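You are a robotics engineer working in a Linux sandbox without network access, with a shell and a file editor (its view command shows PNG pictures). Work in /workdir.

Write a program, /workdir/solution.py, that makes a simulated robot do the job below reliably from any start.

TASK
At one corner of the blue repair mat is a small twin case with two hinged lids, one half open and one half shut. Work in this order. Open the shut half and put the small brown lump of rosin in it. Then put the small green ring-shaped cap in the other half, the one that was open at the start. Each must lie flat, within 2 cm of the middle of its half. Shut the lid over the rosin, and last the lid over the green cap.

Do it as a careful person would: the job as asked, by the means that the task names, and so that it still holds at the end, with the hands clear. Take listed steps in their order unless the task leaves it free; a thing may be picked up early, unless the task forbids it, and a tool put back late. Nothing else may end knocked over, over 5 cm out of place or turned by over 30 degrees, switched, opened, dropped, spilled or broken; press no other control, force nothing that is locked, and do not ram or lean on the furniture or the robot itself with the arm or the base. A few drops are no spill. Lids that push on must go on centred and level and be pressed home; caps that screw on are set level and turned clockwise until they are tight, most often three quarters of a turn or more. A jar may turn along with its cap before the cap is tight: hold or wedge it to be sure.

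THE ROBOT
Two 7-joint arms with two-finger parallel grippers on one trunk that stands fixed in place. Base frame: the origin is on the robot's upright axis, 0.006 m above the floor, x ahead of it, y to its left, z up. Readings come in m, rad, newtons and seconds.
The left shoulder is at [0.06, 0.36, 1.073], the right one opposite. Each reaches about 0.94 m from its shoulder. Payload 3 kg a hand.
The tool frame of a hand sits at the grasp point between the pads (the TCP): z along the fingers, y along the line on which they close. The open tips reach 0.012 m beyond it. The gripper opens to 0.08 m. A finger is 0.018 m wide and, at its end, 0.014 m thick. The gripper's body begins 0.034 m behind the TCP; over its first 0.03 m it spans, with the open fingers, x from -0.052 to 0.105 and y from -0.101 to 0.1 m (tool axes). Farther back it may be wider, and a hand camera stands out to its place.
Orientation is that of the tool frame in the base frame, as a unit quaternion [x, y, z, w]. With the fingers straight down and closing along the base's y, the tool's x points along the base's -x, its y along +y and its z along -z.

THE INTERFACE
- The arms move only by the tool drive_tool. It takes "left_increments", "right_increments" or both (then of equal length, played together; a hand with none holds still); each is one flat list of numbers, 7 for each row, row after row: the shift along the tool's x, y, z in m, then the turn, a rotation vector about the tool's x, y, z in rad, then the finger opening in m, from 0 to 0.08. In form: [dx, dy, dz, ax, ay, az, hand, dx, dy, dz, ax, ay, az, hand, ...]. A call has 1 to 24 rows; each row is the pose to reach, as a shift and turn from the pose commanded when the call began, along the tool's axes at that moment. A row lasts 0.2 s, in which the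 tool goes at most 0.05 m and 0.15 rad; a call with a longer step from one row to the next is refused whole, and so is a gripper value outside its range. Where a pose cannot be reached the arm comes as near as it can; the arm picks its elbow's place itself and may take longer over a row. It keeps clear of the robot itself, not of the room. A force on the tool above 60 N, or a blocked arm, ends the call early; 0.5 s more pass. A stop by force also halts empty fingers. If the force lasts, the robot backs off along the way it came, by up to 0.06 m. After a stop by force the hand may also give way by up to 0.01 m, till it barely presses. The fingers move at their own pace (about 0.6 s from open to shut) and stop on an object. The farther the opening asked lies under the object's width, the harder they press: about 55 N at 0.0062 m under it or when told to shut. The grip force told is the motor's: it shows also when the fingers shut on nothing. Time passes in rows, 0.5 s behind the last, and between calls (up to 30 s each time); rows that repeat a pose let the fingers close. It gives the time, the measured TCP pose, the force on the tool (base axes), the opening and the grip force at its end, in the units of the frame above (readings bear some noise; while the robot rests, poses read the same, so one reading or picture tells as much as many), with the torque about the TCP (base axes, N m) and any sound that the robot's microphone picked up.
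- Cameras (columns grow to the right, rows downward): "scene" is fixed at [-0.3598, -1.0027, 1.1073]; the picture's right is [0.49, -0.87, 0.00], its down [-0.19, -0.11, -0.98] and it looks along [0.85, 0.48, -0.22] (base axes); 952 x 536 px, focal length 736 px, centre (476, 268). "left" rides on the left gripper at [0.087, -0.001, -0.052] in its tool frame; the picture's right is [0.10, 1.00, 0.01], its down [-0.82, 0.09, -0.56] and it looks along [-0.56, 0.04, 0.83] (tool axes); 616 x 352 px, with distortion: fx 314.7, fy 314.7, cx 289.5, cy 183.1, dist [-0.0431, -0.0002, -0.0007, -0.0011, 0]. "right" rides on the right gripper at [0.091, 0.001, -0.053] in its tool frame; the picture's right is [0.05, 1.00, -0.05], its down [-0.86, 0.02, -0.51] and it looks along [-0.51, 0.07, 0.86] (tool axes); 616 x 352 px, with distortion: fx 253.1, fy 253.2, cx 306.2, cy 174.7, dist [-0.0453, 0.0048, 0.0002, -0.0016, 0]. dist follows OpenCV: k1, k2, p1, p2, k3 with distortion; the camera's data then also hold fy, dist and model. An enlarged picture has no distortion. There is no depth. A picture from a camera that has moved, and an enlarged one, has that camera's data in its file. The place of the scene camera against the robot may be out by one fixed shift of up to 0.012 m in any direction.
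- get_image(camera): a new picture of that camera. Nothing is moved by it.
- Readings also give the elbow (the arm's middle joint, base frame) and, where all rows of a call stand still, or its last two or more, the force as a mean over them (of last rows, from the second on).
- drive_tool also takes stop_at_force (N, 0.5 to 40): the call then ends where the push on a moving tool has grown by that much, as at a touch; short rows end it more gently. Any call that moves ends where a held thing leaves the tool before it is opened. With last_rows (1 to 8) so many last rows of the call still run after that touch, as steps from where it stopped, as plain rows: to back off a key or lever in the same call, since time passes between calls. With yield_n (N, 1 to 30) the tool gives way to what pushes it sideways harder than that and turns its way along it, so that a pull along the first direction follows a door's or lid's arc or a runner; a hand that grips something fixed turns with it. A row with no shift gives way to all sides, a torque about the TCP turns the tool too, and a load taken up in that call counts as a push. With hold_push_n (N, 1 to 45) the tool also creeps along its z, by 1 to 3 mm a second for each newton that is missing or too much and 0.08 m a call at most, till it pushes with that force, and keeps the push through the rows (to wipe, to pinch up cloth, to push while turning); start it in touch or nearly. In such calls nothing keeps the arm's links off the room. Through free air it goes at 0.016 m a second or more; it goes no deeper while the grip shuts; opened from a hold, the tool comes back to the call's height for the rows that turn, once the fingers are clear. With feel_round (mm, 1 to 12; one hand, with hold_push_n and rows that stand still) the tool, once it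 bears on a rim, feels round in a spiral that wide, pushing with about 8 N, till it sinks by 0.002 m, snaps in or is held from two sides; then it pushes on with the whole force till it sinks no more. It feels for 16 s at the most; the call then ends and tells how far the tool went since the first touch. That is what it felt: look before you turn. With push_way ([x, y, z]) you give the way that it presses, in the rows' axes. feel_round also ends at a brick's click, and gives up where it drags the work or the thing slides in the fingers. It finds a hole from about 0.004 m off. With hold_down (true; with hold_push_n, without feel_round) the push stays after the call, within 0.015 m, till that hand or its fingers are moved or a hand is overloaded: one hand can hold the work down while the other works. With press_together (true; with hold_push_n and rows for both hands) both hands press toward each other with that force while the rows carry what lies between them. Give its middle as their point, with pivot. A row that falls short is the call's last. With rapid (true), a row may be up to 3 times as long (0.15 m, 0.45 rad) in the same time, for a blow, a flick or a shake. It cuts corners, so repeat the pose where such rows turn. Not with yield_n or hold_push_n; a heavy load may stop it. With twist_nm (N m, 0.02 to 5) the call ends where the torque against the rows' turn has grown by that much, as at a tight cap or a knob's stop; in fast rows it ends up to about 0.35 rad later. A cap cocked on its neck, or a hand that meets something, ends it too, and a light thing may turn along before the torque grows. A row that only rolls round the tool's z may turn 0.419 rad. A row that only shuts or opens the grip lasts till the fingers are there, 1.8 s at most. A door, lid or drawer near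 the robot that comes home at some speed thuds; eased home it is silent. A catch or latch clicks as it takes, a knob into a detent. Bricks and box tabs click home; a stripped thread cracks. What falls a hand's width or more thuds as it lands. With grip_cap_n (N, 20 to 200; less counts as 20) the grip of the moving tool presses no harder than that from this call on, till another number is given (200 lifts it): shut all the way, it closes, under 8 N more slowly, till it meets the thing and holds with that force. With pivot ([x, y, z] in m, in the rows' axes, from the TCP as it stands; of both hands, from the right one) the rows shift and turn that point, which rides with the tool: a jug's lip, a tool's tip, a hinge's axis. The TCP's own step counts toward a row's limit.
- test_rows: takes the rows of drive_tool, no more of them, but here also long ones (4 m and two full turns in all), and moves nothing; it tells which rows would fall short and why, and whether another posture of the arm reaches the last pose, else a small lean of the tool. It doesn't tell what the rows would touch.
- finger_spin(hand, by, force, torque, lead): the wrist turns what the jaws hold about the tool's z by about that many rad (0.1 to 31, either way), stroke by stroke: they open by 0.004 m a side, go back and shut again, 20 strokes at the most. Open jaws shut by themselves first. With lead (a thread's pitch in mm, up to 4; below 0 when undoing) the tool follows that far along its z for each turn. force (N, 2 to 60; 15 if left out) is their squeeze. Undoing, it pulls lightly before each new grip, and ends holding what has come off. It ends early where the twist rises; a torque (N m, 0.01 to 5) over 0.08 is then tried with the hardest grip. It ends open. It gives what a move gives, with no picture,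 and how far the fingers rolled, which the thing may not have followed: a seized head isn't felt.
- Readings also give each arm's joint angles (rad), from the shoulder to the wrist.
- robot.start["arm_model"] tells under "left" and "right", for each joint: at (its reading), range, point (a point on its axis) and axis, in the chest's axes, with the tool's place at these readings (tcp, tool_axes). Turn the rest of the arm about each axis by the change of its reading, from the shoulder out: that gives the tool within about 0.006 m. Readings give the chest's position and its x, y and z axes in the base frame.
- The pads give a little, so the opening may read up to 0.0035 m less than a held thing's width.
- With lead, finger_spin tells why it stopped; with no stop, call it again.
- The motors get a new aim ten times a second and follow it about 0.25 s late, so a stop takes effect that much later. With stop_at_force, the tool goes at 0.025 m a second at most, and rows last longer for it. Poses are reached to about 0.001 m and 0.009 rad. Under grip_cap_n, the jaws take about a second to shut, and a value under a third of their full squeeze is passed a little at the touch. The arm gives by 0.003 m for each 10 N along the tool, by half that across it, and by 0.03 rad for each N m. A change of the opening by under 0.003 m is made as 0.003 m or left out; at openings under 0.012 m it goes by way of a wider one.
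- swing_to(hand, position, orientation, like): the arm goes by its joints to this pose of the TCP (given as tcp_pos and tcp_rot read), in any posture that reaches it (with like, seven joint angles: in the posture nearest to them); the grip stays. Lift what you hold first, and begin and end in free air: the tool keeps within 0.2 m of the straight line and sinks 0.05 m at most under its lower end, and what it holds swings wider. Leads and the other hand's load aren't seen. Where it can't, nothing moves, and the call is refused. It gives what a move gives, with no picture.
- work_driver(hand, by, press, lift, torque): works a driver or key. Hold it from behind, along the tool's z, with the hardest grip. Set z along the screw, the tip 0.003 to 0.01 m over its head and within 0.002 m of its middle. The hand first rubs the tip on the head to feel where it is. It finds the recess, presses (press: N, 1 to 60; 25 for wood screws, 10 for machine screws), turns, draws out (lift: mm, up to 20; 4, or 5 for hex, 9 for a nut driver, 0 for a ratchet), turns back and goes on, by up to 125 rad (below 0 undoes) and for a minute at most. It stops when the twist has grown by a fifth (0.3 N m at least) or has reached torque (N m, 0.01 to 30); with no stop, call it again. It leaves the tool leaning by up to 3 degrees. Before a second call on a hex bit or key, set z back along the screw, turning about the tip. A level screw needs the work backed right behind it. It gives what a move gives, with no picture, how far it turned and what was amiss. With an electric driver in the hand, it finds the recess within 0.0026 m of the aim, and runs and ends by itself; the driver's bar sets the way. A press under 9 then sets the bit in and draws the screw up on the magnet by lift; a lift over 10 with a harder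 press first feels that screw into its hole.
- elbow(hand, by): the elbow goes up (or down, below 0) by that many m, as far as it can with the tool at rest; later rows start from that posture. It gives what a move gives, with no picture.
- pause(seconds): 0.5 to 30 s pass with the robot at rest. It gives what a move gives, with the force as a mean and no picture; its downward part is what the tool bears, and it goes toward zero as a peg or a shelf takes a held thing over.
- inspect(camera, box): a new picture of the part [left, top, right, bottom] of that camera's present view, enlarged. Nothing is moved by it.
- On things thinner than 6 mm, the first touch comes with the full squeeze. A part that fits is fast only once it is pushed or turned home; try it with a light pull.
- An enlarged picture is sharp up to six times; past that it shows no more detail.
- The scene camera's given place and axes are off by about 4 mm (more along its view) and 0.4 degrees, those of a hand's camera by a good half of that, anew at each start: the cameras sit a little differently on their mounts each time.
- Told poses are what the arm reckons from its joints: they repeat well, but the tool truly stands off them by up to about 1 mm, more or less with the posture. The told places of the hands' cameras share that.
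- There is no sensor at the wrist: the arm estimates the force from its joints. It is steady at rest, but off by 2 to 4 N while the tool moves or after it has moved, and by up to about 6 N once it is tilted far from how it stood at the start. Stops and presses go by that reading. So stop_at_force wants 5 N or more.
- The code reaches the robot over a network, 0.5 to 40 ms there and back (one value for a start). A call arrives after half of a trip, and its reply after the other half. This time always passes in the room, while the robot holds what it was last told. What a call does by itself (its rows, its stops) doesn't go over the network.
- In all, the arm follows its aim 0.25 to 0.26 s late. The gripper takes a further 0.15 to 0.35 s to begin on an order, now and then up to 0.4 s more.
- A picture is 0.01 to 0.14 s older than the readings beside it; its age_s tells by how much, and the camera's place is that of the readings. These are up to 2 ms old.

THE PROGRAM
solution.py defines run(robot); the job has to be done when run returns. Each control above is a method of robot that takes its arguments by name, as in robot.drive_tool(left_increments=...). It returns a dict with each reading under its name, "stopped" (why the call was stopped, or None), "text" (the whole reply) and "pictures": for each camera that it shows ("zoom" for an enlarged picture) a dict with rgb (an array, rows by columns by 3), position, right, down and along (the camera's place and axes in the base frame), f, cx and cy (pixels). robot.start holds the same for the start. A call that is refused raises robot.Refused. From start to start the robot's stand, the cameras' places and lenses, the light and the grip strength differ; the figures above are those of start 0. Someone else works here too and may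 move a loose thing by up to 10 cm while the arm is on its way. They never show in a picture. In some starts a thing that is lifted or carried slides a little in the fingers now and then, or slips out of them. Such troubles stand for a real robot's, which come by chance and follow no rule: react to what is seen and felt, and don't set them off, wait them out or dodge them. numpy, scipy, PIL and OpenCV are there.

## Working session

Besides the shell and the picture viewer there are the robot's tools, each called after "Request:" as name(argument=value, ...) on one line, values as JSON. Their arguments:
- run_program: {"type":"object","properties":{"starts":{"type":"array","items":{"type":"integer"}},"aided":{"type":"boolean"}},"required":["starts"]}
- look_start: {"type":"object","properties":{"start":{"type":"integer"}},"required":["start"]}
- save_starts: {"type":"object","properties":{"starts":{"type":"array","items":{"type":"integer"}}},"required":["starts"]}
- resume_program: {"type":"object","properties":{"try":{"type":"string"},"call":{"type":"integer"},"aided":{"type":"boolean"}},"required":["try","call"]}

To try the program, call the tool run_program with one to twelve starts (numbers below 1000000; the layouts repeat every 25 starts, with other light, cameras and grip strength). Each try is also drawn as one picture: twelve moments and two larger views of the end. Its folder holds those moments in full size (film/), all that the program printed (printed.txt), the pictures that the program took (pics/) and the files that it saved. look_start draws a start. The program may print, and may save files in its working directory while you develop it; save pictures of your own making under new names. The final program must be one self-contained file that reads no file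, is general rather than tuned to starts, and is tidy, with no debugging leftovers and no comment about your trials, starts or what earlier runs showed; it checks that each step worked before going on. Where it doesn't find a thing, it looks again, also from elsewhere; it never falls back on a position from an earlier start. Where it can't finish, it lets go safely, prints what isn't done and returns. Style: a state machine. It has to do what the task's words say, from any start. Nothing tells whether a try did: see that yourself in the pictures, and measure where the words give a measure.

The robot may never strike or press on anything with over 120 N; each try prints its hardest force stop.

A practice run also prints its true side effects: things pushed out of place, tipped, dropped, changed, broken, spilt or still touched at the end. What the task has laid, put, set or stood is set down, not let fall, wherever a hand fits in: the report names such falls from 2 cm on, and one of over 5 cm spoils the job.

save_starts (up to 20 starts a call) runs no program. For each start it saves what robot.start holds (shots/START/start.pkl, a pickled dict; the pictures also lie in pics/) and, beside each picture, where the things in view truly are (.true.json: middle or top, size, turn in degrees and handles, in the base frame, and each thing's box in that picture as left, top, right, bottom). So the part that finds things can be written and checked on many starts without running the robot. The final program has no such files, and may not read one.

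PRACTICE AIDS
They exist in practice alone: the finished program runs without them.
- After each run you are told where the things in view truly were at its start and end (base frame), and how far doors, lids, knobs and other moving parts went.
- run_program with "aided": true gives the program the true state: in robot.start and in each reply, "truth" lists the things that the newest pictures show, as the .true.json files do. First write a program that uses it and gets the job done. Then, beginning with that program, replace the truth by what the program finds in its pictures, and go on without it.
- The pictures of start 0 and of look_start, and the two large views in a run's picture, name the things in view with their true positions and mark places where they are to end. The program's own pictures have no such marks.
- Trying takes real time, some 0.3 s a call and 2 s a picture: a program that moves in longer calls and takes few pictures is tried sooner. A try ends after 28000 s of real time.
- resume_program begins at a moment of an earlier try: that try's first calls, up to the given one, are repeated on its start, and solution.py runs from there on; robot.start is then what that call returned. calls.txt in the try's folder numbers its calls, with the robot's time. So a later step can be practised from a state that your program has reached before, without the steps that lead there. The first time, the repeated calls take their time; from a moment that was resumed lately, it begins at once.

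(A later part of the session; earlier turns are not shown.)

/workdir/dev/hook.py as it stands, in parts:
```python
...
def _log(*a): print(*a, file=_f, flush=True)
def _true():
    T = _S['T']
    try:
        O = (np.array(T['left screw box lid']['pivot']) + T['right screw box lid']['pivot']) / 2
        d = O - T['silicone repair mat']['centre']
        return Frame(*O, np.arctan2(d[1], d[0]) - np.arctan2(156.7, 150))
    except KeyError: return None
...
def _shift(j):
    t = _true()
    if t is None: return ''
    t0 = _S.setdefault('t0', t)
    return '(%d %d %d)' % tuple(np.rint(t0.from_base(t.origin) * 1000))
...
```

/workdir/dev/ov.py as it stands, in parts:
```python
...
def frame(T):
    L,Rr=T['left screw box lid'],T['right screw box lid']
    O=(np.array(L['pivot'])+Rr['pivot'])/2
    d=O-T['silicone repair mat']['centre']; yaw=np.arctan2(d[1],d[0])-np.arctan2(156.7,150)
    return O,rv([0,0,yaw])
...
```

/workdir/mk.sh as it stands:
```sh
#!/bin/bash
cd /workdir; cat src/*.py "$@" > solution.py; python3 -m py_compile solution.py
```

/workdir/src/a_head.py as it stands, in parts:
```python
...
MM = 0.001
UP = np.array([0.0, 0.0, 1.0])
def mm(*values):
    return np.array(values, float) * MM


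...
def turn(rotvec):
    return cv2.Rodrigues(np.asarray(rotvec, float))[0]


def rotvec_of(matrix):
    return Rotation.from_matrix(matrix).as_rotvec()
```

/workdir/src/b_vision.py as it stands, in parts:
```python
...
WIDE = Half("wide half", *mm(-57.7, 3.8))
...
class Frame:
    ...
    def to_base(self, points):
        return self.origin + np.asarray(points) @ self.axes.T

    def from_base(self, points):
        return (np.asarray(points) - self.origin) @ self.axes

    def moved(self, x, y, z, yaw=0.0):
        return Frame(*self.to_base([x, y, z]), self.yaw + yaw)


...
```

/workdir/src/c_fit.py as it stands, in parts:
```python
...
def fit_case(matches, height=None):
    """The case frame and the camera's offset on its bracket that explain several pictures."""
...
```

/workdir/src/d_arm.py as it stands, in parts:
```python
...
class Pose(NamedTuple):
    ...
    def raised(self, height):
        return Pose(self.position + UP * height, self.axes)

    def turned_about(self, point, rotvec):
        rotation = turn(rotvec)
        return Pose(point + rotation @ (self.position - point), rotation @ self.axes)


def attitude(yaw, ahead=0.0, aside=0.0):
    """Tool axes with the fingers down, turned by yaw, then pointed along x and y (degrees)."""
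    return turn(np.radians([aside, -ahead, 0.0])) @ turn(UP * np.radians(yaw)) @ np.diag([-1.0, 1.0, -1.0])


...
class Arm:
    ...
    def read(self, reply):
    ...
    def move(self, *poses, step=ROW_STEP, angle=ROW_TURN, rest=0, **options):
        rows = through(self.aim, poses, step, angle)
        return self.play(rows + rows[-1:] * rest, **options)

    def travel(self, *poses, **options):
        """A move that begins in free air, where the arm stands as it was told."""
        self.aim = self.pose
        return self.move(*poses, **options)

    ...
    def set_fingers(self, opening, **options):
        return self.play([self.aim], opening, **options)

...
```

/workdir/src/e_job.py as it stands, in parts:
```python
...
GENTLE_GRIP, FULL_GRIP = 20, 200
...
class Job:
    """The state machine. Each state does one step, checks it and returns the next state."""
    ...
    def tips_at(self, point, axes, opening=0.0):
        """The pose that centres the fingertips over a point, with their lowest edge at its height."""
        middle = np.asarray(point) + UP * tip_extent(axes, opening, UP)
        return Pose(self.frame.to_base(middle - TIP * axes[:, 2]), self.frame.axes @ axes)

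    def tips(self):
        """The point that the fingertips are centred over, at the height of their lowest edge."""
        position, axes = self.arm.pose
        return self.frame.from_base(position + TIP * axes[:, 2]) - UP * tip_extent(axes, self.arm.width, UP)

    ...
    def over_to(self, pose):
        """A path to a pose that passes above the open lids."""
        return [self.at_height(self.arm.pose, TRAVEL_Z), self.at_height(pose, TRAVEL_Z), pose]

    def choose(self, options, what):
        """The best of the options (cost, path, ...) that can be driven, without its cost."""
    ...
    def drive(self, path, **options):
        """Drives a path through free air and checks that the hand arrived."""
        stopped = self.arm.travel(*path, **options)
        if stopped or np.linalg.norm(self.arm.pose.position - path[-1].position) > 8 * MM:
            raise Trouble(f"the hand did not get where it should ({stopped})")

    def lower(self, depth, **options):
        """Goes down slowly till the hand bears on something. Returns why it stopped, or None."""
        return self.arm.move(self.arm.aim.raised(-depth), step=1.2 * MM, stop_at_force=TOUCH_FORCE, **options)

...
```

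```bash
cd /workdir && sed -i 's| s/ g\[0-9\]\* / /||' xm; ./xm runs/025_*
```

```text
== runs/025_start14
att [ 0.3 -0.2 3.6] w67.8 g0 F [ 0.4 -0.2 0.5] lid -0.0 (0 0 0) row 11 (right): touch as touch HL -0 A [-48.1 7. 0.4] B [-47.4 -60.7 -3.9] lag [0. 0. 0.]
att [ 0.4 -0.2 3.4] w61.3 g21 F [-1.3 -0.7 3.9] lid 0.0 (0 0 0) grip HL 2 A [-47.8 3.3 0.3] B [-47.1 -57.9 -3.3] lag [ 0.3 -0. -0. ]
att [ 0.4 -0.1 3.3] w61.3 g21 F [-4.7 -3.6 14.7] lid 0.0 (0 0 0) brace HL 0 A [-47.8 3.3 0.3] B [-47.1 -57.9 -3.2] lag [ 1.1 0.1 -0. ]
att [0.4 0.2 4.6] w61.6 g21 F [-3.6 0.1 21.3] lid 0.0 (0 0 0) brace HL -2 A [-47.7 3.1 0.2] B [-47. -58.2 -4.7] lag [ 0.6 0.4 -0.1]
att [0.4 0.3 5.2] w61.6 g21 F [-2.9 4.2 25.6] lid 0.0 (0 0 0) brace HL -5 A [-47.7 3.1 0.2] B [-46.9 -58.3 -5.3] lag [ 0. 0.5 -0.1]
att [0.4 0.4 5.2] w61.6 g21 F [-1. 10.4 28.6] lid 0.0 (0 0 0) brace HL -4 A [-47.7 3.1 0.2] B [-46.9 -58.2 -5.3] lag [ 0. 0.6 -0.1]
att [0.4 0.4 5.2] w61.6 g21 F [-1.9 15.8 32.2] lid 0.0 (0 0 0) brace HL -3 A [-47.6 3. 0.2] B [-46.8 -58.3 -5.3] lag [ 0. 0.6 -0.1]
att [0.4 0.7 5.2] w61.3 g21 F [ 1.2 25.4 34.5] lid 0.0 (0 -1 0) brace HL -1 A [-47.6 2.8 0.2] B [-46.9 -58.2 -5.3] lag [ 0. 0.9 -0.1]
att [0.4 0.9 5.3] w61.3 g21 F [ 2.7 30. 36.6] lid 0.1 (0 -1 0) roll HL 3 A [-47.7 2.7 0.3] B [-46.9 -58.3 -5.4] lag [ 0.6 1.1 -0. ]
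att [0.4 0.7 5.3] w61.3 g21 F [ 1.2 32.4 37.9] lid 0.1 (0 -1 0) roll HL 8 A [-47.6 2.7 0.3] B [-46.8 -58.3 -5.4] lag [ 1.3 0.9 -0.1]
att [0.4 0.6 5.6] w61.3 g21 F [ 1.9 35.8 41.3] lid 0.1 (0 -1 0) roll HL 24 A [-47.6 2.6 0.3] B [-46.9 -58.4 -5.6] lag [ 1.8 0.9 -0. ]
att [0.5 0.5 6.1] w61.6 g20 F [ 5.4 36.4 38.5] lid 0.0 (0 -1 0) roll HL 8 A [-47.7 2.7 0.9] B [-46.8 -58.6 -5.7] lag [ 1.9 0.8 -0.2]
att [0.3 0. 8.8] w49.4 g2 F [-2.3 -2. 4.2] lid -0.0 (0 0 0) row 1 (right): the held thing left the tool; the commanded roll HL -1 A [-46.8 -9.3 2.6] B [-46.3 -58.2 -4.9] lag [0. 0. 0.]
att [0.3 0.1 8.9] w49.4 g1 F [-2.3 -2.1 4.1] lid -0.0 (0 0 0) ease HL -2 A [-46.8 -9.3 2.7] B [-46.3 -58.1 -5. ] lag [-0.1 0.1 0. ]
att [0.3 0.1 8.8] w71.3 g0 F [-0.6 0.8 1.1] lid -0.0 (0 0 0) 
att [0.3 0.1 8.9] w71.3 g0 F [0.3 0.9 0.6] lid -0.0 (0 0 0) 
== runs/025_start29
att [0.1 0.1 3.8] w68.0 g0 F [-1.3 0.8 2.5] lid -0.0 (0 0 0) row 11 (left): touch as touch HL 1 A [-47. 7.4 0.1] B [-46.7 -60.4 -4.4] lag [0. 0. 0.]
att [0.3 0. 3.8] w61.4 g32 F [-2.4 0.8 4.5] lid -0.0 (0 0 0) grip HL 1 A [-47. 4.8 -0.2] B [-46.5 -56.4 -4.3] lag [ 0. -0.1 -0.2]
att [0.3 0.1 3.8] w61.4 g32 F [-7.2 1.9 15. ] lid 0.0 (0 0 0) brace HL -2 A [-47. 4.8 -0.2] B [-46.5 -56.4 -4.3] lag [ 0.8 0. -0.2]
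att [0.5 0.3 4.3] w61.4 g33 F [-10.9 5.7 25.8] lid -0.0 (0 0 0) brace HL -2 A [-47. 4.8 -0.3] B [-46.2 -56.4 -4.8] lag [ 1.1 0.2 -0.4]
att [0.5 0.7 4.6] w61.4 g32 F [-8.5 7.9 29.5] lid 0.0 (0 0 0) brace HL -7 A [-46.9 4.8 -0.3] B [-46.2 -56.4 -5.2] lag [ 0.8 0.6 -0.4]
att [0.6 0.8 5.1] w61.4 g32 F [-6.5 13.9 32.2] lid 0.0 (0 0 0) brace HL -12 A [-46.8 4.8 -0.3] B [-45.9 -56.3 -5.8] lag [ 0.3 0.7 -0.5]
att [0.6 0.8 5.1] w61.4 g32 F [-8.5 18.8 36.4] lid 0.0 (0 0 0) brace HL -12 A [-46.8 4.7 -0.3] B [-45.9 -56.4 -5.8] lag [ 0.3 0.7 -0.5]
att [0.6 0.9 5.1] w61.4 g32 F [-6.4 25.2 39.5] lid 0.0 (0 0 0) brace HL -13 A [-46.7 4.6 -0.3] B [-45.8 -56.5 -5.8] lag [ 0.3 0.8 -0.5]
att [0.6 1.1 5.2] w61.4 g32 F [-4.8 29.1 40.7] lid 0.1 (0 0 0) roll HL -3 A [-46.7 4.6 -0.4] B [-45.8 -56.6 -5.9] lag [ 0.9 1. -0.5]
att [0.6 1.1 5.3] w61.4 g31 F [ 0. 32. 39.5] lid 0.1 (0 0 0) roll HL 4 A [-46.7 4.6 -0.3] B [-45.8 -56.6 -6. ] lag [ 1.5 1. -0.5]
att [0.6 1.1 5.4] w61.4 g32 F [-0.9 33. 41.4] lid 0.1 (0 0 0) roll HL 8 A [-46.8 4.5 -0.3] B [-45.9 -56.6 -6. ] lag [ 2.1 1. -0.5]
att [0.6 1. 5.5] w61.4 g32 F [-3.9 35.7 42.7] lid 0.1 (0 0 0) roll HL 14 A [-46.7 4.4 -0.3] B [-45.8 -56.7 -6.2] lag [ 2.7 0.9 -0.5]
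att [0.6 0.9 5.6] w61.4 g32 F [-0.3 35.1 41.2] lid 0.1 (0 0 0) roll HL 19 A [-46.9 4.3 -0.1] B [-46. -56.8 -6.2] lag [ 3.2 0.8 -0.5]
att [0.6 0.9 5.8] w61.4 g32 F [-0.2 35.4 41.6] lid 0.2 (0 0 0) roll HL 23 A [-46.9 4.2 -0.1] B [-46. -56.8 -6.2] lag [ 3.8 0.8 -0.5]
att [0.8 0.6 6. ] w61.4 g32 F [ 1.2 34.7 41.3] lid 0.2 (0 0 0) roll HL 24 A [-46.9 4.2 0.3] B [-45.9 -56.9 -6.1] lag [ 4.3 0.6 -0.6]
att [0.8 0.6 6.2] w61.4 g32 F [-0.4 36.6 42. ] lid 0.3 (0 0 0) roll HL 30 A [-47. 4.1 0.5] B [-46. -56.9 -6.1] lag [ 4.8 0.6 -0.6]
att [0.7 0.8 8.6] w48.0 g0 F [-0.9 -0.4 3.7] lid -0.0 (0 3 0) row 1 (left): the force on the tool passed its limit at 60 roll HL -1 A [-45.8 -6.6 2.4] B [-45. -54. -4.8] lag [0. 0. 0.]
att [0.7 0.9 8.7] w48.4 g1 F [1.3 1.7 2.6] lid -0.0 (0 3 0) ease HL -0 A [-45.7 -6.5 2.4] B [-44.9 -54.4 -4.9] lag [-0.1 0.1 0. ]
att [0.6 0.8 8.6] w70.9 g0 F [-1.7 2.6 2.8] lid -0.0 (0 3 0) 
att [0.7 0.8 8.7] w71.2 g0 F [-0.2 -0.1 -1. ] lid -0.0 (0 3 0) 
```

```bash
cd /workdir && cat > dev/x6.py <<'E'

def pry_catch(self):
    arm, span = self.arm, WIDE.left - WIDE.right
    def T(): return _true().moved(0, 0, -0.8 * MM)
    def at(p): return T().from_base(arm.pose.position + arm.pose.axes @ p)
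    def pose(point, axes, p): return Pose(T().to_base(point - axes @ p), T().axes @ axes)
    def F(): return arm.force @ T().axes
    self.frame = T()
    # tab from above
    axes = attitude(90); edge = mm(0, 40, 11.6)
    for k, (x, y) in enumerate(((-53, -27), (-51, -27), (-49, -27), (-47, -10))):
        p = pose(mm(x, y, 6), axes, edge)
        arm.travel(*(self.over_to(p) if k == 0 else [p]), opening=0.08, rest=1)
        self.lower(11 * MM); _log('RES tab', at(edge) * 1000)
        arm.travel(p)
    # fingertip corners on the table
    for k, (a, b) in enumerate(((0, 0), (15, 0), (0, 15), (15, 15))):
        axes = attitude(90, a, b)
        p = self.tips_at(mm(-20, -150, -5), axes)
        arm.travel(*(self.over_to(p) if k == 0 else [p.raised(8 * MM), p]), opening=0.0, rest=1)
        self.lower(10 * MM); _log('RES corner', a, b, self.tips() * 1000)
        arm.travel(p.raised(8 * MM))
    # friction on the lid's top
    for k, (aside, opening, y) in enumerate(((0, 0.0, -27), (6, 0.05, -30), (8, 0.0, -27))):
        axes = attitude(0, 0, aside); edge = np.array([0, opening / 2, 11.6 * MM])
        p = pose(mm(-24, y, 7), axes, edge)
        arm.travel(*self.over_to(p), opening=opening, rest=1)
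        self.lower(8 * MM); _log('RES top', aside, opening, at(edge) * 1000, F())
        arm.move(arm.aim.raised(-7 * MM), step=2 * MM); _log('RES pressed', at(edge) * 1000, F())
        for n in range(3):
            arm.move(Pose(arm.aim.position - 4 * MM * T().axes[:, 1], arm.aim.axes), step=1 * MM); _log('RES drag', at(edge) * 1000, F(), _shift(self))
        arm.move(arm.pose, step=3 * MM); arm.travel(arm.pose.raised(0.01))
    # pinch width by height
    for z in (0.2, 0.7, 1.2, 1.7):
        axes = attitude(0); mid = mm(0, 0, 11.6)
        p = pose(mm(-30, -27, z), axes, mid)
        arm.travel(p.raised(0.01), opening=span + 6 * MM, rest=3); arm.move(p, step=2 * MM, rest=1)
        arm.move(arm.aim, opening=span - 8 * MM, grip_cap_n=FULL_GRIP, rest=5)
        _log('RES pinch', at(mid + [0, .03, 0]) * 1000, at(mid - [0, .03, 0]) * 1000, arm.width, _S['r'][arm.side + '_grip_force'])
        arm.set_fingers(span + 6 * MM)
    arm.travel(arm.pose.raised(0.03))
Job.pry_catch = pry_catch
E
./mk.sh dev/hook.py dev/x6.py
```

```text
(no output)
```

Request:
run_program(starts=[14], aided=true)

```text
start 14: the program ran to its end; ended at 122 s after 73 calls; force stops 0; side effects: none; picture: runs/026_start14/film.png
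truly, at the start (base frame, m): right screw box lid middle [0.767, -0.296, 0.791], turned to -0.0 degrees (shut 0.0, open 110.0); rosin lump middle [0.645, -0.25, 0.787], turned -134.0 degrees; silicone repair mat middle [0.585, -0.305, 0.786], turned -133.0 degrees; green tube cap middle [0.592, -0.205, 0.786], turned 35.0 degrees; left screw box lid middle [0.825, -0.277, 0.813], turned to 106.1 degrees (shut 0.0, open 110.0); nozzle cap middle [0.603, -0.559, 0.898], turned 178.0 degrees; green screwdriver middle [0.406, -0.424, 0.788], turned 161.0 degrees; bamboo toothbrush middle [0.409, -0.413, 0.791], turned -16.0 degrees; yellow-capped screwdriver middle [0.374, -0.383, 0.788], turned 158.0 degrees; laptop's Ctrl key middle [0.568, -0.588, 0.854], slid to -0.0 (shut 0.0, open 0.002); front camera module middle [0.502, -0.48, 0.786], turned -84.0 degrees; laptop's Fn key middle [0.553, -0.603, 0.854], slid to -0.0 (shut 0.0, open 0.002); long paper cutting middle [0.376, -0.499, 0.783], its own corners [[0.373, -0.46, 0.781], [0.358, -0.534, 0.784], [0.37, -0.532, 0.784], [0.391, -0.475, 0.781]], 100% lying open; old phone battery middle [0.459, -0.326, 0.789], turned -137.0 degrees; laptop's Home key middle [0.539, -0.618, 0.854], slid to -0.0 (shut 0.0, open 0.002); SIM card middle [0.509, -0.496, 0.784], turned -112.0 degrees
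truly, at the end (base frame, m): right screw box lid middle [0.767, -0.296, 0.791], turned to -0.0 degrees (shut 0.0, open 110.0); rosin lump middle [0.645, -0.25, 0.787], turned -134.0 degrees; silicone repair mat middle [0.585, -0.306, 0.786], turned -133.0 degrees; green tube cap middle [0.592, -0.205, 0.786], turned 35.0 degrees; left screw box lid middle [0.825, -0.277, 0.813], turned to 106.2 degrees (shut 0.0, open 110.0); spare logic board middle [0.728, -0.275, 0.785], turned -131.0 degrees; camera module middle [0.74, -0.255, 0.786], turned 56.0 degrees; spare charging board middle [0.764, -0.233, 0.786], turned -156.0 degrees; board cover plate middle [0.774, -0.21, 0.788], turned -140.0 degrees; phone back cover middle [0.673, -0.18, 0.788], turned -133.0 degrees; SIM tray middle [0.673, -0.159, 0.786], turned -145.0 degrees; alcohol bottle middle [0.737, -0.107, 0.871], turned -41.0 degrees; alcohol bottle cap middle [0.737, -0.107, 0.96], turned -41.0 degrees; left desk drawer middle [0.591, -0.355, 0.683], slid to 0.0 (shut 0.0, open 0.31); toothpick middle [0.574, -0.483, 0.785], turned -48.0 degrees; solder wire coil middle [0.579, -0.503, 0.786], turned -134.0 degrees
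truly, parts that move: right screw box lid turns from 0 (shut) to 110 (open) degrees: -0 at the start, -0 to -0 on the way, -0 at the end; left screw box lid turns from 0 (shut) to 110 (open) degrees: 106.1 at the start, 106.1 to 106.2 on the way, 106.2 at the end; laptop's Ctrl key slides from 0 (shut) to 2 (open) mm: -0 at the start, -0 to -0 on the way, -0 at the end; laptop's Fn key slides from 0 (shut) to 2 (open) mm: -0 at the start, -0 to -0 on the way, -0 at the end; laptop's Home key slides from 0 (shut) to 2 (open) mm: -0 at the start, -0 to -0 on the way, -0 at the end; left desk drawer slides from 0 (shut) to 310 (open) mm: 0 at the start, 0 to 0 on the way, 0 at the end
Not done: open the shut half; put the rosin in; put the green cap in; shut the wide half; shut the narrow half
```

```bash
cd /workdir && grep "RES\|Error\|limit" runs/026_start14/out.txt | tr -s ' '
```

```text
RES tab [-52.6 -26.7 -2.7]
RES tab [-50.6 -26.2 -2.7]
RES tab [-48.7 -26.5 -2.5]
RES tab [-47.2 -11. 0.4]
RES corner 0 0 [ -20.5 -149.8 -9. ]
RES corner 15 0 [ -20.8 -150.1 -9.2]
RES corner 0 15 [ -20.4 -149.9 -9.2]
RES corner 15 15 [ -19.9 -148.8 -9.4]
RES top 0 0.0 [-24. -26.6 2.5] [0. 0.8 0. ]
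RES pressed [-24. -26.6 2.4] [-3.9 -3.7 12.3]
RES drag [-24. -26.6 2.5] [0.9 7.1 9.6] (0 0 0)
RES drag [-24.3 -28.6 2.3] [0.1 9.9 9.1] (0 0 0)
RES drag [-24.6 -32.7 2.6] [ 0.2 10.4 8.7] (0 0 0)
RES top 6 0.05 [-24.2 -30.3 2.5] [0.2 0.6 1.8]
RES pressed [-24.2 -29.9 2.3] [-4.4 -4.3 13.7]
RES drag [-24.2 -30.9 2.2] [-3.2 3.2 13. ] (0 0 0)
RES drag [-24.3 -32. 2.3] [ 1.1 11.1 9.7] (0 0 0)
RES drag [-24.7 -35.6 2.2] [ 1.1 11.5 8. ] (0 0 0)
RES top 8 0.0 [-24. -26.5 4.4] [-0. 0.6 1.4]
RES pressed [-23.9 -26.6 3.3] [-3.5 -2.4 11. ]
RES drag [-23.9 -26.6 3.5] [-1.6 6.7 10.7] (0 0 0)
RES drag [-24. -29.2 4. ] [ 0.9 10.9 8.2] (0 0 0)
RES drag [-24.2 -33.5 3.9] [-0.3 10.7 9.8] (0 0 0)
RES pinch [-29.8 3.2 0.3] [-29.4 -56.8 0.3] 0.061 21.0
RES pinch [-29.5 3.2 0.4] [-29.8 -56.8 0.4] 0.0613 16.8
RES pinch [-30.2 3.4 1.8] [-30.2 -56.6 1.8] 0.061 21.1
RES pinch [-29.9 3.2 1. ] [-29.9 -56.8 1. ] 0.061 17.4
```

```bash
cd /workdir && cat > dev/x7.py <<'E'

LEVER_OPENING = 39 * MM
TOE, HEEL = mm(-8.6, -23.5, 11.6), mm(0, 33.5, 11.6)
GIVE = mm(0.15, 0.2, 0.35)

def pry_catch(self):
    arm = self.arm
    T0 = _true().moved(0, 0, -0.8 * MM)
    def at(p, F=None): return (F or self.frame).from_base(arm.pose.position + arm.pose.axes @ p)
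    def wrench(): return np.append(arm.force, arm.torque)
    def lag(): return np.degrees(rotvec_of(arm.aim.axes @ arm.pose.axes.T) @ self.frame.axes)
    def say(*w0):
        a, b = arm.pose.axes @ TOE, arm.pose.axes @ HEEL
        w = wrench() - zero
        m, r = (w[3:] - np.cross(b, w[:3])) @ T0.axes, (a - b) @ T0.axes
        _log('      want', *w0, 'HL', np.round(np.array([-m[2], m[1]]) / 0.06), 'toe', at(TOE, T0) * 1000, 'heel', at(HEEL, T0) * 1000, 'lag', lag())
    def toe_at(point, axes): return Pose(self.frame.to_base(point - axes @ TOE), self.frame.axes @ axes)
    axes = attitude(88.5, 6.6)
    path, = self.choose([(0, [*self.over_to(toe_at(mm(-46, -61, 12), axes)), toe_at(mm(-46, -61, 6), axes), toe_at(mm(-46, -56, 0), axes)])], "the shut lid")
    self.drive(path[:3], opening=LEVER_OPENING)
    arm.travel(path[3], rest=2)
    zero = wrench()
    self.lower(12 * MM); say('touch')
    rim_height = self.frame.to_base(at(HEEL))[2] + 6.4 * MM
    self.frame, self.mount = fit_case(self.matches, rim_height)
    arm.move(toe_at(mm(-46, -56, 0.8), axes), step=1.5 * MM); say('lid')
    def press(side, pitch, twist):
        miss = (arm.force - zero[:3]) @ self.frame.axes - [0, -side, 42]
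        shift = self.frame.axes @ (GIVE * miss * min(1, 20 / np.linalg.norm(miss)))
        aim = arm.aim.turned_about(arm.aim.position, self.frame.axes @ np.radians([0, -pitch, twist]))
        return arm.move(Pose(aim.position + shift, aim.axes), step=2.5 * MM)
    for _ in range(6):
        press(3, np.clip((0.2 * MM - at(TOE)[2]) / MM, -0.7, 0.7), 0); say('seat')
    for _ in range(3):
        press(20, 0, 1.2); say('twist')
    first, twist = lag()[1], 0
    for _ in range(16):
        load = first - lag()[1]
        more = max(0, 0.8 * (load + 0.8) - twist); twist += more
        stopped = press(20, 0.8, more); say('lift')
        if stopped or at(TOE)[2] > 3.2 * MM or load > 6: break
    arm.move(arm.pose, step=3 * MM, angle=0.03); say('ease')
    arm.travel(Pose(arm.pose.position + self.frame.axes @ mm(0, -4, 2), arm.pose.axes), step=3 * MM)
    arm.travel(arm.pose.raised(0.03))
Job.pry_catch = pry_catch
E
./mk.sh dev/hook.py dev/x7.py
```

```text
(no output)
```

Request:
run_program(starts=[14,29], aided=true)

```text
start 14: the program ran to its end; ended at 45 s after 31 calls; force stops 0; side effects: none; picture: runs/027_start14/film.png
truly, at the start (base frame, m): right screw box lid middle [0.767, -0.296, 0.791], turned to -0.0 degrees (shut 0.0, open 110.0); rosin lump middle [0.645, -0.25, 0.787], turned -134.0 degrees; silicone repair mat middle [0.585, -0.305, 0.786], turned -133.0 degrees; green tube cap middle [0.592, -0.205, 0.786], turned 35.0 degrees; left screw box lid middle [0.825, -0.277, 0.813], turned to 106.1 degrees (shut 0.0, open 110.0); nozzle cap middle [0.603, -0.559, 0.898], turned 178.0 degrees; green screwdriver middle [0.406, -0.424, 0.788], turned 161.0 degrees; bamboo toothbrush middle [0.409, -0.413, 0.791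], turned -16.0 degrees; yellow-capped screwdriver middle [0.374, -0.383, 0.788], turned 158.0 degrees; laptop's Ctrl key middle [0.568, -0.588, 0.854], slid to -0.0 (shut 0.0, open 0.002); front camera module middle [0.502, -0.48, 0.786], turned -84.0 degrees; laptop's Fn key middle [0.553, -0.603, 0.854], slid to -0.0 (shut 0.0, open 0.002); long paper cutting middle [0.376, -0.499, 0.783], its own corners [[0.373, -0.46, 0.781], [0.358, -0.534, 0.784], [0.37, -0.532, 0.784], [0.391, -0.475, 0.781]], 100% lying open; old phone battery middle [0.459, -0.326, 0.789], turned -137.0 degrees; laptop's Home key middle [0.539, -0.618, 0.854], slid to -0.0 (shut 0.0, open 0.002); SIM card middle [0.509, -0.496, 0.784], turned -112.0 degrees
truly, at the end (base frame, m): right screw box lid middle [0.767, -0.296, 0.791], turned to -0.0 degrees (shut 0.0, open 110.0); rosin lump middle [0.646, -0.25, 0.787], turned -134.0 degrees; silicone repair mat middle [0.586, -0.305, 0.786], turned -133.0 degrees; green tube cap middle [0.592, -0.205, 0.786], turned 36.0 degrees; left screw box lid middle [0.825, -0.276, 0.813], turned to 106.2 degrees (shut 0.0, open 110.0); spare logic board middle [0.728, -0.275, 0.785], turned -131.0 degrees; camera module middle [0.74, -0.254, 0.786], turned 56.0 degrees; spare charging board middle [0.764, -0.233, 0.786], turned -156.0 degrees; board cover plate middle [0.775, -0.209, 0.788], turned -140.0 degrees; phone back cover middle [0.673, -0.18, 0.788], turned -133.0 degrees; phone screw middle [0.642, -0.19, 0.786], turned -58.0 degrees; SIM tray middle [0.673, -0.159, 0.786], turned -145.0 degrees; alcohol bottle middle [0.737, -0.107, 0.871], turned -41.0 degrees; left desk drawer middle [0.591, -0.355, 0.683], slid to 0.0 (shut 0.0,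 open 0.31); alcohol bottle cap middle [0.737, -0.107, 0.96], turned -41.0 degrees; toothpick middle [0.574, -0.483, 0.785], turned -48.0 degrees
truly, parts that move: right screw box lid turns from 0 (shut) to 110 (open) degrees: -0 at the start, -0 to 0.2 on the way, -0 at the end; left screw box lid turns from 0 (shut) to 110 (open) degrees: 106.1 at the start, 106.1 to 106.2 on the way, 106.2 at the end; laptop's Ctrl key slides from 0 (shut) to 2 (open) mm: -0 at the start, -0 to -0 on the way, -0 at the end; laptop's Fn key slides from 0 (shut) to 2 (open) mm: -0 at the start, -0 to -0 on the way, -0 at the end; laptop's Home key slides from 0 (shut) to 2 (open) mm: -0 at the start, -0 to -0 on the way, -0 at the end; left desk drawer slides from 0 (shut) to 310 (open) mm: 0 at the start, 0 to 0 on the way, 0 at the end
Not done: open the shut half; put the rosin in; put the green cap in; shut the wide half; shut the narrow half

start 29: the program ran to its end; ended at 47 s after 29 calls; force stops 0; side effects: none; picture: runs/027_start29/film.png
truly, at the start (base frame, m): right screw box lid middle [0.776, 0.307, 0.794], turned to -0.0 degrees (shut 0.0, open 110.0); rosin lump middle [0.654, 0.265, 0.79], turned -94.0 degrees; silicone repair mat middle [0.644, 0.184, 0.789], turned -93.0 degrees; green tube cap middle [0.58, 0.256, 0.789], turned -108.0 degrees; left screw box lid middle [0.807, 0.36, 0.817], turned to 101.8 degrees (shut 0.0, open 110.0); alcohol bottle cap middle [0.624, 0.435, 0.963], turned -16.0 degrees; alcohol bottle middle [0.624, 0.435, 0.874], turned -16.0 degrees; SIM tray middle [0.617, 0.352, 0.789], turned -105.0 degrees; phone back cover middle [0.63, 0.336, 0.791], turned -93.0 degrees; curved paper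 cutting middle [0.512, -0.118, 0.787], its own corners [[0.494, -0.119, 0.787], [0.492, -0.123, 0.787], [0.531, -0.125, 0.787], [0.53, -0.111, 0.787]], 100% lying open; yellow-capped screwdriver middle [0.531, -0.012, 0.791], turned -162.0 degrees
truly, at the end (base frame, m): right screw box lid middle [0.777, 0.307, 0.794], turned to -0.0 degrees (shut 0.0, open 110.0); rosin lump middle [0.654, 0.265, 0.79], turned -94.0 degrees; silicone repair mat middle [0.644, 0.184, 0.789], turned -93.0 degrees; green tube cap middle [0.58, 0.256, 0.789], turned -108.0 degrees; left screw box lid middle [0.807, 0.36, 0.817], turned to 101.8 degrees (shut 0.0, open 110.0); spare logic board middle [0.733, 0.299, 0.788], turned -91.0 degrees; camera module middle [0.729, 0.322, 0.789], turned 96.0 degrees; spare charging board middle [0.734, 0.354, 0.789], turned -116.0 degrees; board cover plate middle [0.727, 0.379, 0.791], turned -100.0 degrees; phone back cover middle [0.63, 0.336, 0.791], turned -93.0 degrees; SIM tray middle [0.617, 0.352, 0.789], turned -105.0 degrees; left desk drawer middle [0.679, 0.149, 0.686], slid to 0.0 (shut 0.0, open 0.31); alcohol bottle middle [0.624, 0.435, 0.874], turned -16.0 degrees; alcohol bottle cap middle [0.624, 0.435, 0.963], turned -16.0 degrees; opened phone middle [0.561, 0.098, 0.792], turned -97.0 degrees; antenna board middle [0.739, 0.03, 0.789], turned -1.0 degrees
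truly, parts that move: right screw box lid turns from 0 (shut) to 110 (open) degrees: -0 at the start, -0 to -0 on the way, -0 at the end; left screw box lid turns from 0 (shut) to 110 (open) degrees: 101.8 at the start, 101.8 to 101.8 on the way, 101.8 at the end; left desk drawer slides from 0 (shut) to 310 (open) mm: 0 at the start, 0 to 0 on the way, 0 at the end
Not done: open the shut half; put the rosin in; put the green cap in; shut the wide half; shut the narrow half
```

```bash
cd /workdir && ./xm runs/027_*
```

```text
== runs/027_start14
att [88.7 6.9 0. ] w38.9 g0 F [-0. -0.3 1.9] lid -0.0 (0 0 0) row 9 (right): touch as touch HL [-1. -1.] toe [-45.5 -60.9 1.2] heel [-102.3 -68.5 -5.7] lag [0. 0. 0.]
att [88.1 6.4 0.1] w38.9 g1 F [-0.2 -2.3 0.8] lid -0.0 (0 0 0) lid HL [ 3. -4.] toe [-45.6 -57.6 1.3] heel [-102.4 -64.6 -5. ] lag [-0.2 -0.2 0.4]
att [87.9 6.5 -0.1] w38.9 g1 F [-2.9 -8.4 13.6] lid -0.0 (0 0 0) seat HL [ 9. -13.] toe [-45.6 -57.5 0.5] heel [-102.4 -64.3 -6. ] lag [0. 0.3 0.6]
att [88. 7. 0.3] w38.9 g0 F [ -4.9 -10.8 25.5] lid 0.0 (0 0 0) seat HL [ 10. -18.] toe [-45.6 -57.4 0.4] heel [-102.4 -64.3 -6.6] lag [-0.4 0.3 0.5]
att [88.1 7.2 0.6] w39.2 g1 F [ -6. -11.8 34.6] lid 0.0 (0 0 0) seat HL [ 11. -20.] toe [-45.6 -57.4 0.4] heel [-102.4 -64.3 -6.9] lag [-0.6 -0. 0.4]
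att [88.1 7.4 0.9] w39.2 g0 F [-1.9 -8.3 38.6] lid 0.0 (0 0 0) seat HL [ 9. -13.] toe [-45.7 -57.3 0.6] heel [-102.4 -64.2 -6.9] lag [-1. -0.5 0.4]
att [88. 7.6 1.1] w38.9 g1 F [-0.4 -6.6 39.5] lid -0.0 (0 0 0) seat HL [ 4. -8.] toe [-45.7 -57.2 0.7] heel [-102.4 -64. -7. ] lag [-1.1 -0.6 0.5]
att [88.1 7.6 1.1] w38.9 g1 F [ 0.2 -4.4 40.7] lid -0.0 (0 0 0) seat HL [ 4. -8.] toe [-45.7 -57.2 0.7] heel [-102.4 -64.1 -7. ] lag [-1.1 -0.9 0.4]
att [88.5 7.6 0.8] w38.9 g1 F [ -2.4 -12. 43.6] lid -0.0 (0 0 0) twist HL [18. -9.] toe [-45.7 -56.9 0.7] heel [-102.4 -64.1 -6.9] lag [-0.8 -0.9 1.2]
att [88.7 7.6 0.8] w38.9 g1 F [ -3.9 -14.3 44.2] lid -0.0 (0 0 0) twist HL [ 22. -10.] toe [-45.7 -56.6 0.7] heel [-102.4 -64.1 -6.9] lag [-0.8 -0.9 2.2]
att [89. 7.5 1. ] w38.9 g0 F [ -3.8 -14.3 42.7] lid 0.0 (0 0 0) twist HL [ 31. -11.] toe [-45.8 -56.5 0.6] heel [-102.4 -64.3 -7. ] lag [-0.9 -1. 3.1]
att [89.2 7.6 1. ] w38.9 g0 F [ -1.9 -16.1 43.5] lid 0.0 (0 0 0) lift HL [36. -7.] toe [-45.8 -56.3 0.7] heel [-102.3 -64.3 -7. ] lag [-0.9 -1.7 3.5]
att [89.4 7.7 1.2] w39.2 g1 F [ 0.2 -16.6 42.4] lid 0.1 (0 0 0) lift HL [41. 4.] toe [-45.8 -56. 0.7] heel [-102.3 -64.1 -7.1] lag [-1.1 -2.4 3.9]
att [89.5 7.8 0.9] w39.2 g0 F [ 0.8 -19.9 42.9] lid 0.1 (0 0 0) lift HL [43. 13.] toe [-45.9 -56.2 0.8] heel [-102.4 -64.4 -7. ] lag [-0.8 -3.1 4.4]
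att [89.6 8. 1.1] w39.2 g0 F [ 2.9 -18.1 40.3] lid 0.2 (0 0 0) lift HL [47. 19.] toe [-45.9 -56.1 1. ] heel [-102.4 -64.4 -7.1] lag [-1. -3.7 4.8]
att [89.8 8.1 1.3] w39.2 g0 F [ 1.9 -17.6 42.6] lid 0.2 (0 0 0) lift HL [52. 23.] toe [-45.9 -55.8 1. ] heel [-102.3 -64.3 -7.2] lag [-1.2 -4.4 5.1]
att [94.7 11.3 1.5] w38.1 g0 F [ -3.7 -18. 43.1] lid -0.0 (0 0 0) lift HL [ 9. -5.] toe [-47.6 -51.3 3.9] heel [-102.5 -64.6 -7.5] lag [-0.5 -1.9 0.8]
att [95.4 12.9 1.4] w37.5 g0 F [ -2.6 -18.1 43. ] lid -0.0 (0 0 0) lift HL [ 8. -5.] toe [-48.1 -50.6 4.8] heel [-102.5 -64.6 -8. ] lag [-0.3 -1.1 0.1]
att [95.6 12.6 1.3] w38.3 g0 F [ 1.3 -2.2 6.1] lid -0.0 (0 0 0) ease HL [ 2. -1.] toe [-47.8 -50.2 6.4] heel [-102.2 -64.4 -6. ] lag [ 0.2 -0.3 -0.2]
att [95.5 12.7 1.4] w38.6 g0 F [-0.5 3.3 2.9] lid -0.0 (0 0 0) 
att [95.3 12.7 1.3] w38.9 g0 F [ 0.6 -0.2 0.3] lid -0.0 (0 0 0) 
== runs/027_start29
att [88.6 6.5 -0.1] w39.3 g0 F [-0.4 -0.2 0.8] lid -0.0 (0 0 0) row 9 (left): touch as w touch HL [-2. 2.] toe [-46.3 -60.2 0.7] heel [-103.1 -67.4 -5.7] lag [0. 0. 0.]
att [88.4 6.5 -0.1] w39.3 g0 F [-1.4 -2.5 0.6] lid -0.0 (0 0 0) lid HL [2. 0.] toe [-46.3 -56.6 0.8] heel [-103.1 -63.7 -5.6] lag [ 0.1 -0.1 0.1]
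att [88.3 6.6 -0.2] w39.5 g1 F [-3.1 -3.4 10.8] lid 0.0 (0 0 0) seat HL [ 2. -3.] toe [-46.1 -56.9 0.1] heel [-102.9 -63.9 -6.5] lag [ 0.2 -0.1 0.2]
att [88.3 7.2 -0. ] w39.5 g1 F [-9.3 -2.5 23.4] lid -0.0 (0 0 0) seat HL [ 1. -6.] toe [-46. -56.9 0.1] heel [-102.7 -63.8 -7.1] lag [-0. -0.1 0.2]
att [88.4 7.4 0.5] w39.6 g1 F [-7.7 -0.5 33.3] lid -0.0 (0 0 0) seat HL [ 0. -2.] toe [-45.9 -56.9 0.1] heel [-102.7 -63.8 -7.3] lag [-0.5 -0.7 0.1]
att [88.3 7.9 0.2] w39.6 g1 F [-6.9 -3.3 39. ] lid 0.0 (0 0 0) seat HL [ 2. -1.] toe [-46. -56.8 0.5] heel [-102.7 -63.8 -7.4] lag [-0.2 -0.9 0.2]
att [88.3 8.5 0.3] w39.4 g0 F [-4.8 -1.6 40.4] lid 0.0 (0 0 0) seat HL [ 0. -1.] toe [-46.2 -56.9 1. ] heel [-102.8 -63.7 -7.5] lag [-0.4 -0.6 0.2]
att [88.3 8.8 0.3] w39.3 g0 F [-5.1 -1.5 41.9] lid 0.0 (0 0 0) seat HL [ 1. -1.] toe [-46.2 -56.9 1.2] heel [-102.8 -63.7 -7.6] lag [-0.4 -0.2 0.2]
att [88.8 8.8 0.4] w39.3 g0 F [-1.6 -7.4 40.3] lid 0.0 (0 0 0) twist HL [ 9. -0.] toe [-46.3 -56.5 1.2] heel [-102.8 -63.8 -7.6] lag [-0.3 -0.2 1. ]
att [89.9 9.1 0.2] w39.1 g0 F [-1.8 -9.9 40. ] lid -0.0 (0 0 0) twist HL [ 9. -3.] toe [-46.7 -55. 1.5] heel [-103. -63.5 -7.5] lag [0. 0. 1.]
att [91.3 9.2 0.1] w38.9 g0 F [ -2.1 -12.7 41.5] lid -0.0 (0 0 0) twist HL [ 9. -4.] toe [-46.6 -53.8 1.3] heel [-102.7 -63.8 -7.8] lag [0.4 0.1 0.8]
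att [92. 9.7 0.2] w38.9 g0 F [ -2.4 -15.9 42.5] lid -0.0 (0 0 0) lift HL [ 9. -2.] toe [-46.8 -53.2 1.8] heel [-102.6 -63.8 -7.8] lag [ 0.3 -0.1 0.8]
att [92.5 10.5 0.1] w38.6 g0 F [ -2.3 -15.2 42.8] lid -0.0 (0 0 0) lift HL [ 6. -1.] toe [-46.9 -52.7 2.3] heel [-102.5 -63.9 -8. ] lag [ 0.6 -0.2 0.4]
att [92.8 11. 0.2] w38.4 g0 F [ -0.3 -18. 40.2] lid -0.0 (0 0 0) lift HL [ 6. -1.] toe [-47.1 -52.4 2.8] heel [-102.5 -63.9 -8.1] lag [ 0.5 -0.4 0.2]
att [93.2 11.8 0.3] w38.5 g0 F [ -2.5 -17.1 42.7] lid -0.0 (0 0 0) lift HL [5. 0.] toe [-47.3 -51.9 3.4] heel [-102.5 -63.8 -8.2] lag [ 0.5 -0.4 -0. ]
att [93.4 13. 0.2] w38.2 g0 F [ -1. -18.2 41.1] lid -0.0 (0 0 0) lift HL [ 4. -1.] toe [-47.6 -51.9 4.7] heel [-102.5 -63.9 -8. ] lag [ 0.6 -0. -0.2]
att [93.5 13.2 0.3] w39.3 g0 F [-1.4 0.9 4.1] lid -0.0 (0 0 0) ease HL [-2. 1.] toe [-47.1 -51.5 6.7] heel [-101.9 -63.7 -6.3] lag [-0.1 0.2 -0.2]
att [93.4 13.2 0.4] w39.3 g0 F [-0.7 2.9 2.8] lid -0.0 (0 0 0) 
att [93.4 13.2 0.3] w39.3 g0 F [-0.1 -0.4 0.8] lid -0.0 (0 0 0) 
```

```bash
cd /workdir && python3 - <<'E'
s=open('dev/x7.py').read()
s=s.replace("LEVER_OPENING = 39","LEVER_OPENING = 45").replace("mm(-8.6, -23.5, 11.6), mm(0, 33.5, 11.6)","mm(-8.6, -22.5, 11.6), mm(0, 36.5, 11.6)")
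s=s.replace("attitude(88.5, 6.6)","turn(UP * np.radians(-4)) @ attitude(90, 6.5)").replace("mm(-46,","mm(-43.5,").replace("+ 6.4 * MM","+ 5.8 * MM").replace("-56, 0.8","-56, 0.5")
a=s.index("    for _ in range(6)"); b=s.index("    first, twist")
s=s[:a]+"""    for side, pitch, twist in ((5, 0.6, 0), (12, 0.7, 0.6), (20, 0.5, 1), (20, 0.3, 1), (20, 0, 1)):
        press(side, pitch, twist); say('seat')
"""+s[b:]
open('dev/x7.py','w').write(s)
E
./mk.sh dev/hook.py dev/x7.py
```

```text
(no output)
```

Request:
run_program(starts=[14,29], aided=true)

```text
start 14: the program ran to its end; ended at 42 s after 27 calls; force stops 0; side effects: none; picture: runs/028_start14/film.png
truly, at the start (base frame, m): right screw box lid middle [0.767, -0.296, 0.791], turned to -0.0 degrees (shut 0.0, open 110.0); rosin lump middle [0.645, -0.25, 0.787], turned -134.0 degrees; silicone repair mat middle [0.585, -0.305, 0.786], turned -133.0 degrees; green tube cap middle [0.592, -0.205, 0.786], turned 35.0 degrees; left screw box lid middle [0.825, -0.277, 0.813], turned to 106.1 degrees (shut 0.0, open 110.0); nozzle cap middle [0.603, -0.559, 0.898], turned 178.0 degrees; green screwdriver middle [0.406, -0.424, 0.788], turned 161.0 degrees; bamboo toothbrush middle [0.409, -0.413, 0.791], turned -16.0 degrees; yellow-capped screwdriver middle [0.374, -0.383, 0.788], turned 158.0 degrees; laptop's Ctrl key middle [0.568, -0.588, 0.854], slid to -0.0 (shut 0.0, open 0.002); front camera module middle [0.502, -0.48, 0.786], turned -84.0 degrees; laptop's Fn key middle [0.553, -0.603, 0.854], slid to -0.0 (shut 0.0, open 0.002); long paper cutting middle [0.376, -0.499, 0.783], its own corners [[0.373, -0.46, 0.781], [0.358, -0.534, 0.784], [0.37, -0.532, 0.784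], [0.391, -0.475, 0.781]], 100% lying open; old phone battery middle [0.459, -0.326, 0.789], turned -137.0 degrees; laptop's Home key middle [0.539, -0.618, 0.854], slid to -0.0 (shut 0.0, open 0.002); SIM card middle [0.509, -0.496, 0.784], turned -112.0 degrees
truly, at the end (base frame, m): right screw box lid middle [0.767, -0.296, 0.794], turned to 8.4 degrees (shut 0.0, open 110.0); rosin lump middle [0.646, -0.25, 0.787], turned -134.0 degrees; silicone repair mat middle [0.586, -0.305, 0.786], turned -133.0 degrees; green tube cap middle [0.592, -0.205, 0.786], turned 36.0 degrees; left screw box lid middle [0.825, -0.276, 0.813], turned to 106.2 degrees (shut 0.0, open 110.0); spare logic board middle [0.728, -0.274, 0.785], turned -131.0 degrees; camera module middle [0.74, -0.254, 0.786], turned 56.0 degrees; spare charging board middle [0.764, -0.233, 0.786], turned -156.0 degrees; board cover plate middle [0.775, -0.209, 0.788], turned -140.0 degrees; phone back cover middle [0.673, -0.18, 0.788], turned -133.0 degrees; phone screw middle [0.642, -0.19, 0.786], turned -58.0 degrees; SIM tray middle [0.673, -0.159, 0.786], turned -145.0 degrees; alcohol bottle middle [0.737, -0.107, 0.871], turned -41.0 degrees; left desk drawer middle [0.591, -0.355, 0.683], slid to 0.0 (shut 0.0, open 0.31); alcohol bottle cap middle [0.737, -0.107, 0.96], turned -41.0 degrees; toothpick middle [0.574, -0.483, 0.785], turned -48.0 degrees
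truly, parts that move: right screw box lid turns from 0 (shut) to 110 (open) degrees: -0 at the start, -0 to 8.4 on the way, 8.4 at the end; left screw box lid turns from 0 (shut) to 110 (open) degrees: 106.1 at the start, 106.1 to 106.2 on the way, 106.2 at the end; laptop's Ctrl key slides from 0 (shut) to 2 (open) mm: -0 at the start, -0 to -0 on the way, -0 at the end; laptop's Fn key slides from 0 (shut) to 2 (open) mm: -0 at the start, -0 to -0 on the way, -0 at the end; laptop's Home key slides from 0 (shut) to 2 (open) mm: -0 at the start, -0 to -0 on the way, -0 at the end; left desk drawer slides from 0 (shut) to 310 (open) mm: 0 at the start, 0 to 0 on the way, 0 at the end
Not done: open the shut half; put the rosin in; put the green cap in; shut the wide half; shut the narrow half

start 29: the program ran to its end; ended at 43 s after 24 calls; force stops 0; side effects: none; picture: runs/028_start29/film.png
truly, at the start (base frame, m): right screw box lid middle [0.776, 0.307, 0.794], turned to -0.0 degrees (shut 0.0, open 110.0); rosin lump middle [0.654, 0.265, 0.79], turned -94.0 degrees; silicone repair mat middle [0.644, 0.184, 0.789], turned -93.0 degrees; green tube cap middle [0.58, 0.256, 0.789], turned -108.0 degrees; left screw box lid middle [0.807, 0.36, 0.817], turned to 101.8 degrees (shut 0.0, open 110.0); alcohol bottle cap middle [0.624, 0.435, 0.963], turned -16.0 degrees; alcohol bottle middle [0.624, 0.435, 0.874], turned -16.0 degrees; SIM tray middle [0.617, 0.352, 0.789], turned -105.0 degrees; phone back cover middle [0.63, 0.336, 0.791], turned -93.0 degrees; curved paper cutting middle [0.512, -0.118, 0.787], its own corners [[0.494, -0.119, 0.787], [0.492, -0.123, 0.787], [0.531, -0.125, 0.787], [0.53, -0.111, 0.787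]], 100% lying open; yellow-capped screwdriver middle [0.531, -0.012, 0.791], turned -162.0 degrees
truly, at the end (base frame, m): right screw box lid middle [0.777, 0.308, 0.797], turned to 6.2 degrees (shut 0.0, open 110.0); rosin lump middle [0.654, 0.265, 0.79], turned -94.0 degrees; silicone repair mat middle [0.644, 0.184, 0.789], turned -93.0 degrees; green tube cap middle [0.58, 0.256, 0.789], turned -108.0 degrees; left screw box lid middle [0.807, 0.36, 0.817], turned to 101.8 degrees (shut 0.0, open 110.0); spare logic board middle [0.733, 0.299, 0.788], turned -91.0 degrees; camera module middle [0.729, 0.322, 0.789], turned 96.0 degrees; spare charging board middle [0.734, 0.354, 0.789], turned -116.0 degrees; board cover plate middle [0.727, 0.379, 0.791], turned -100.0 degrees; phone back cover middle [0.63, 0.336, 0.791], turned -93.0 degrees; SIM tray middle [0.617, 0.352, 0.789], turned -105.0 degrees; left desk drawer middle [0.679, 0.149, 0.686], slid to 0.0 (shut 0.0, open 0.31); alcohol bottle middle [0.624, 0.435, 0.874], turned -16.0 degrees; alcohol bottle cap middle [0.624, 0.435, 0.963], turned -16.0 degrees; opened phone middle [0.561, 0.098, 0.792], turned -97.0 degrees; antenna board middle [0.739, 0.03, 0.789], turned -1.0 degrees
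truly, parts that move: right screw box lid turns from 0 (shut) to 110 (open) degrees: -0 at the start, -0 to 6.2 on the way, 6.2 at the end; left screw box lid turns from 0 (shut) to 110 (open) degrees: 101.8 at the start, 101.8 to 101.8 on the way, 101.8 at the end; left desk drawer slides from 0 (shut) to 310 (open) mm: 0 at the start, 0 to 0 on the way, 0 at the end
Not done: open the shut half; put the rosin in; put the green cap in; shut the wide half; shut the narrow half
```

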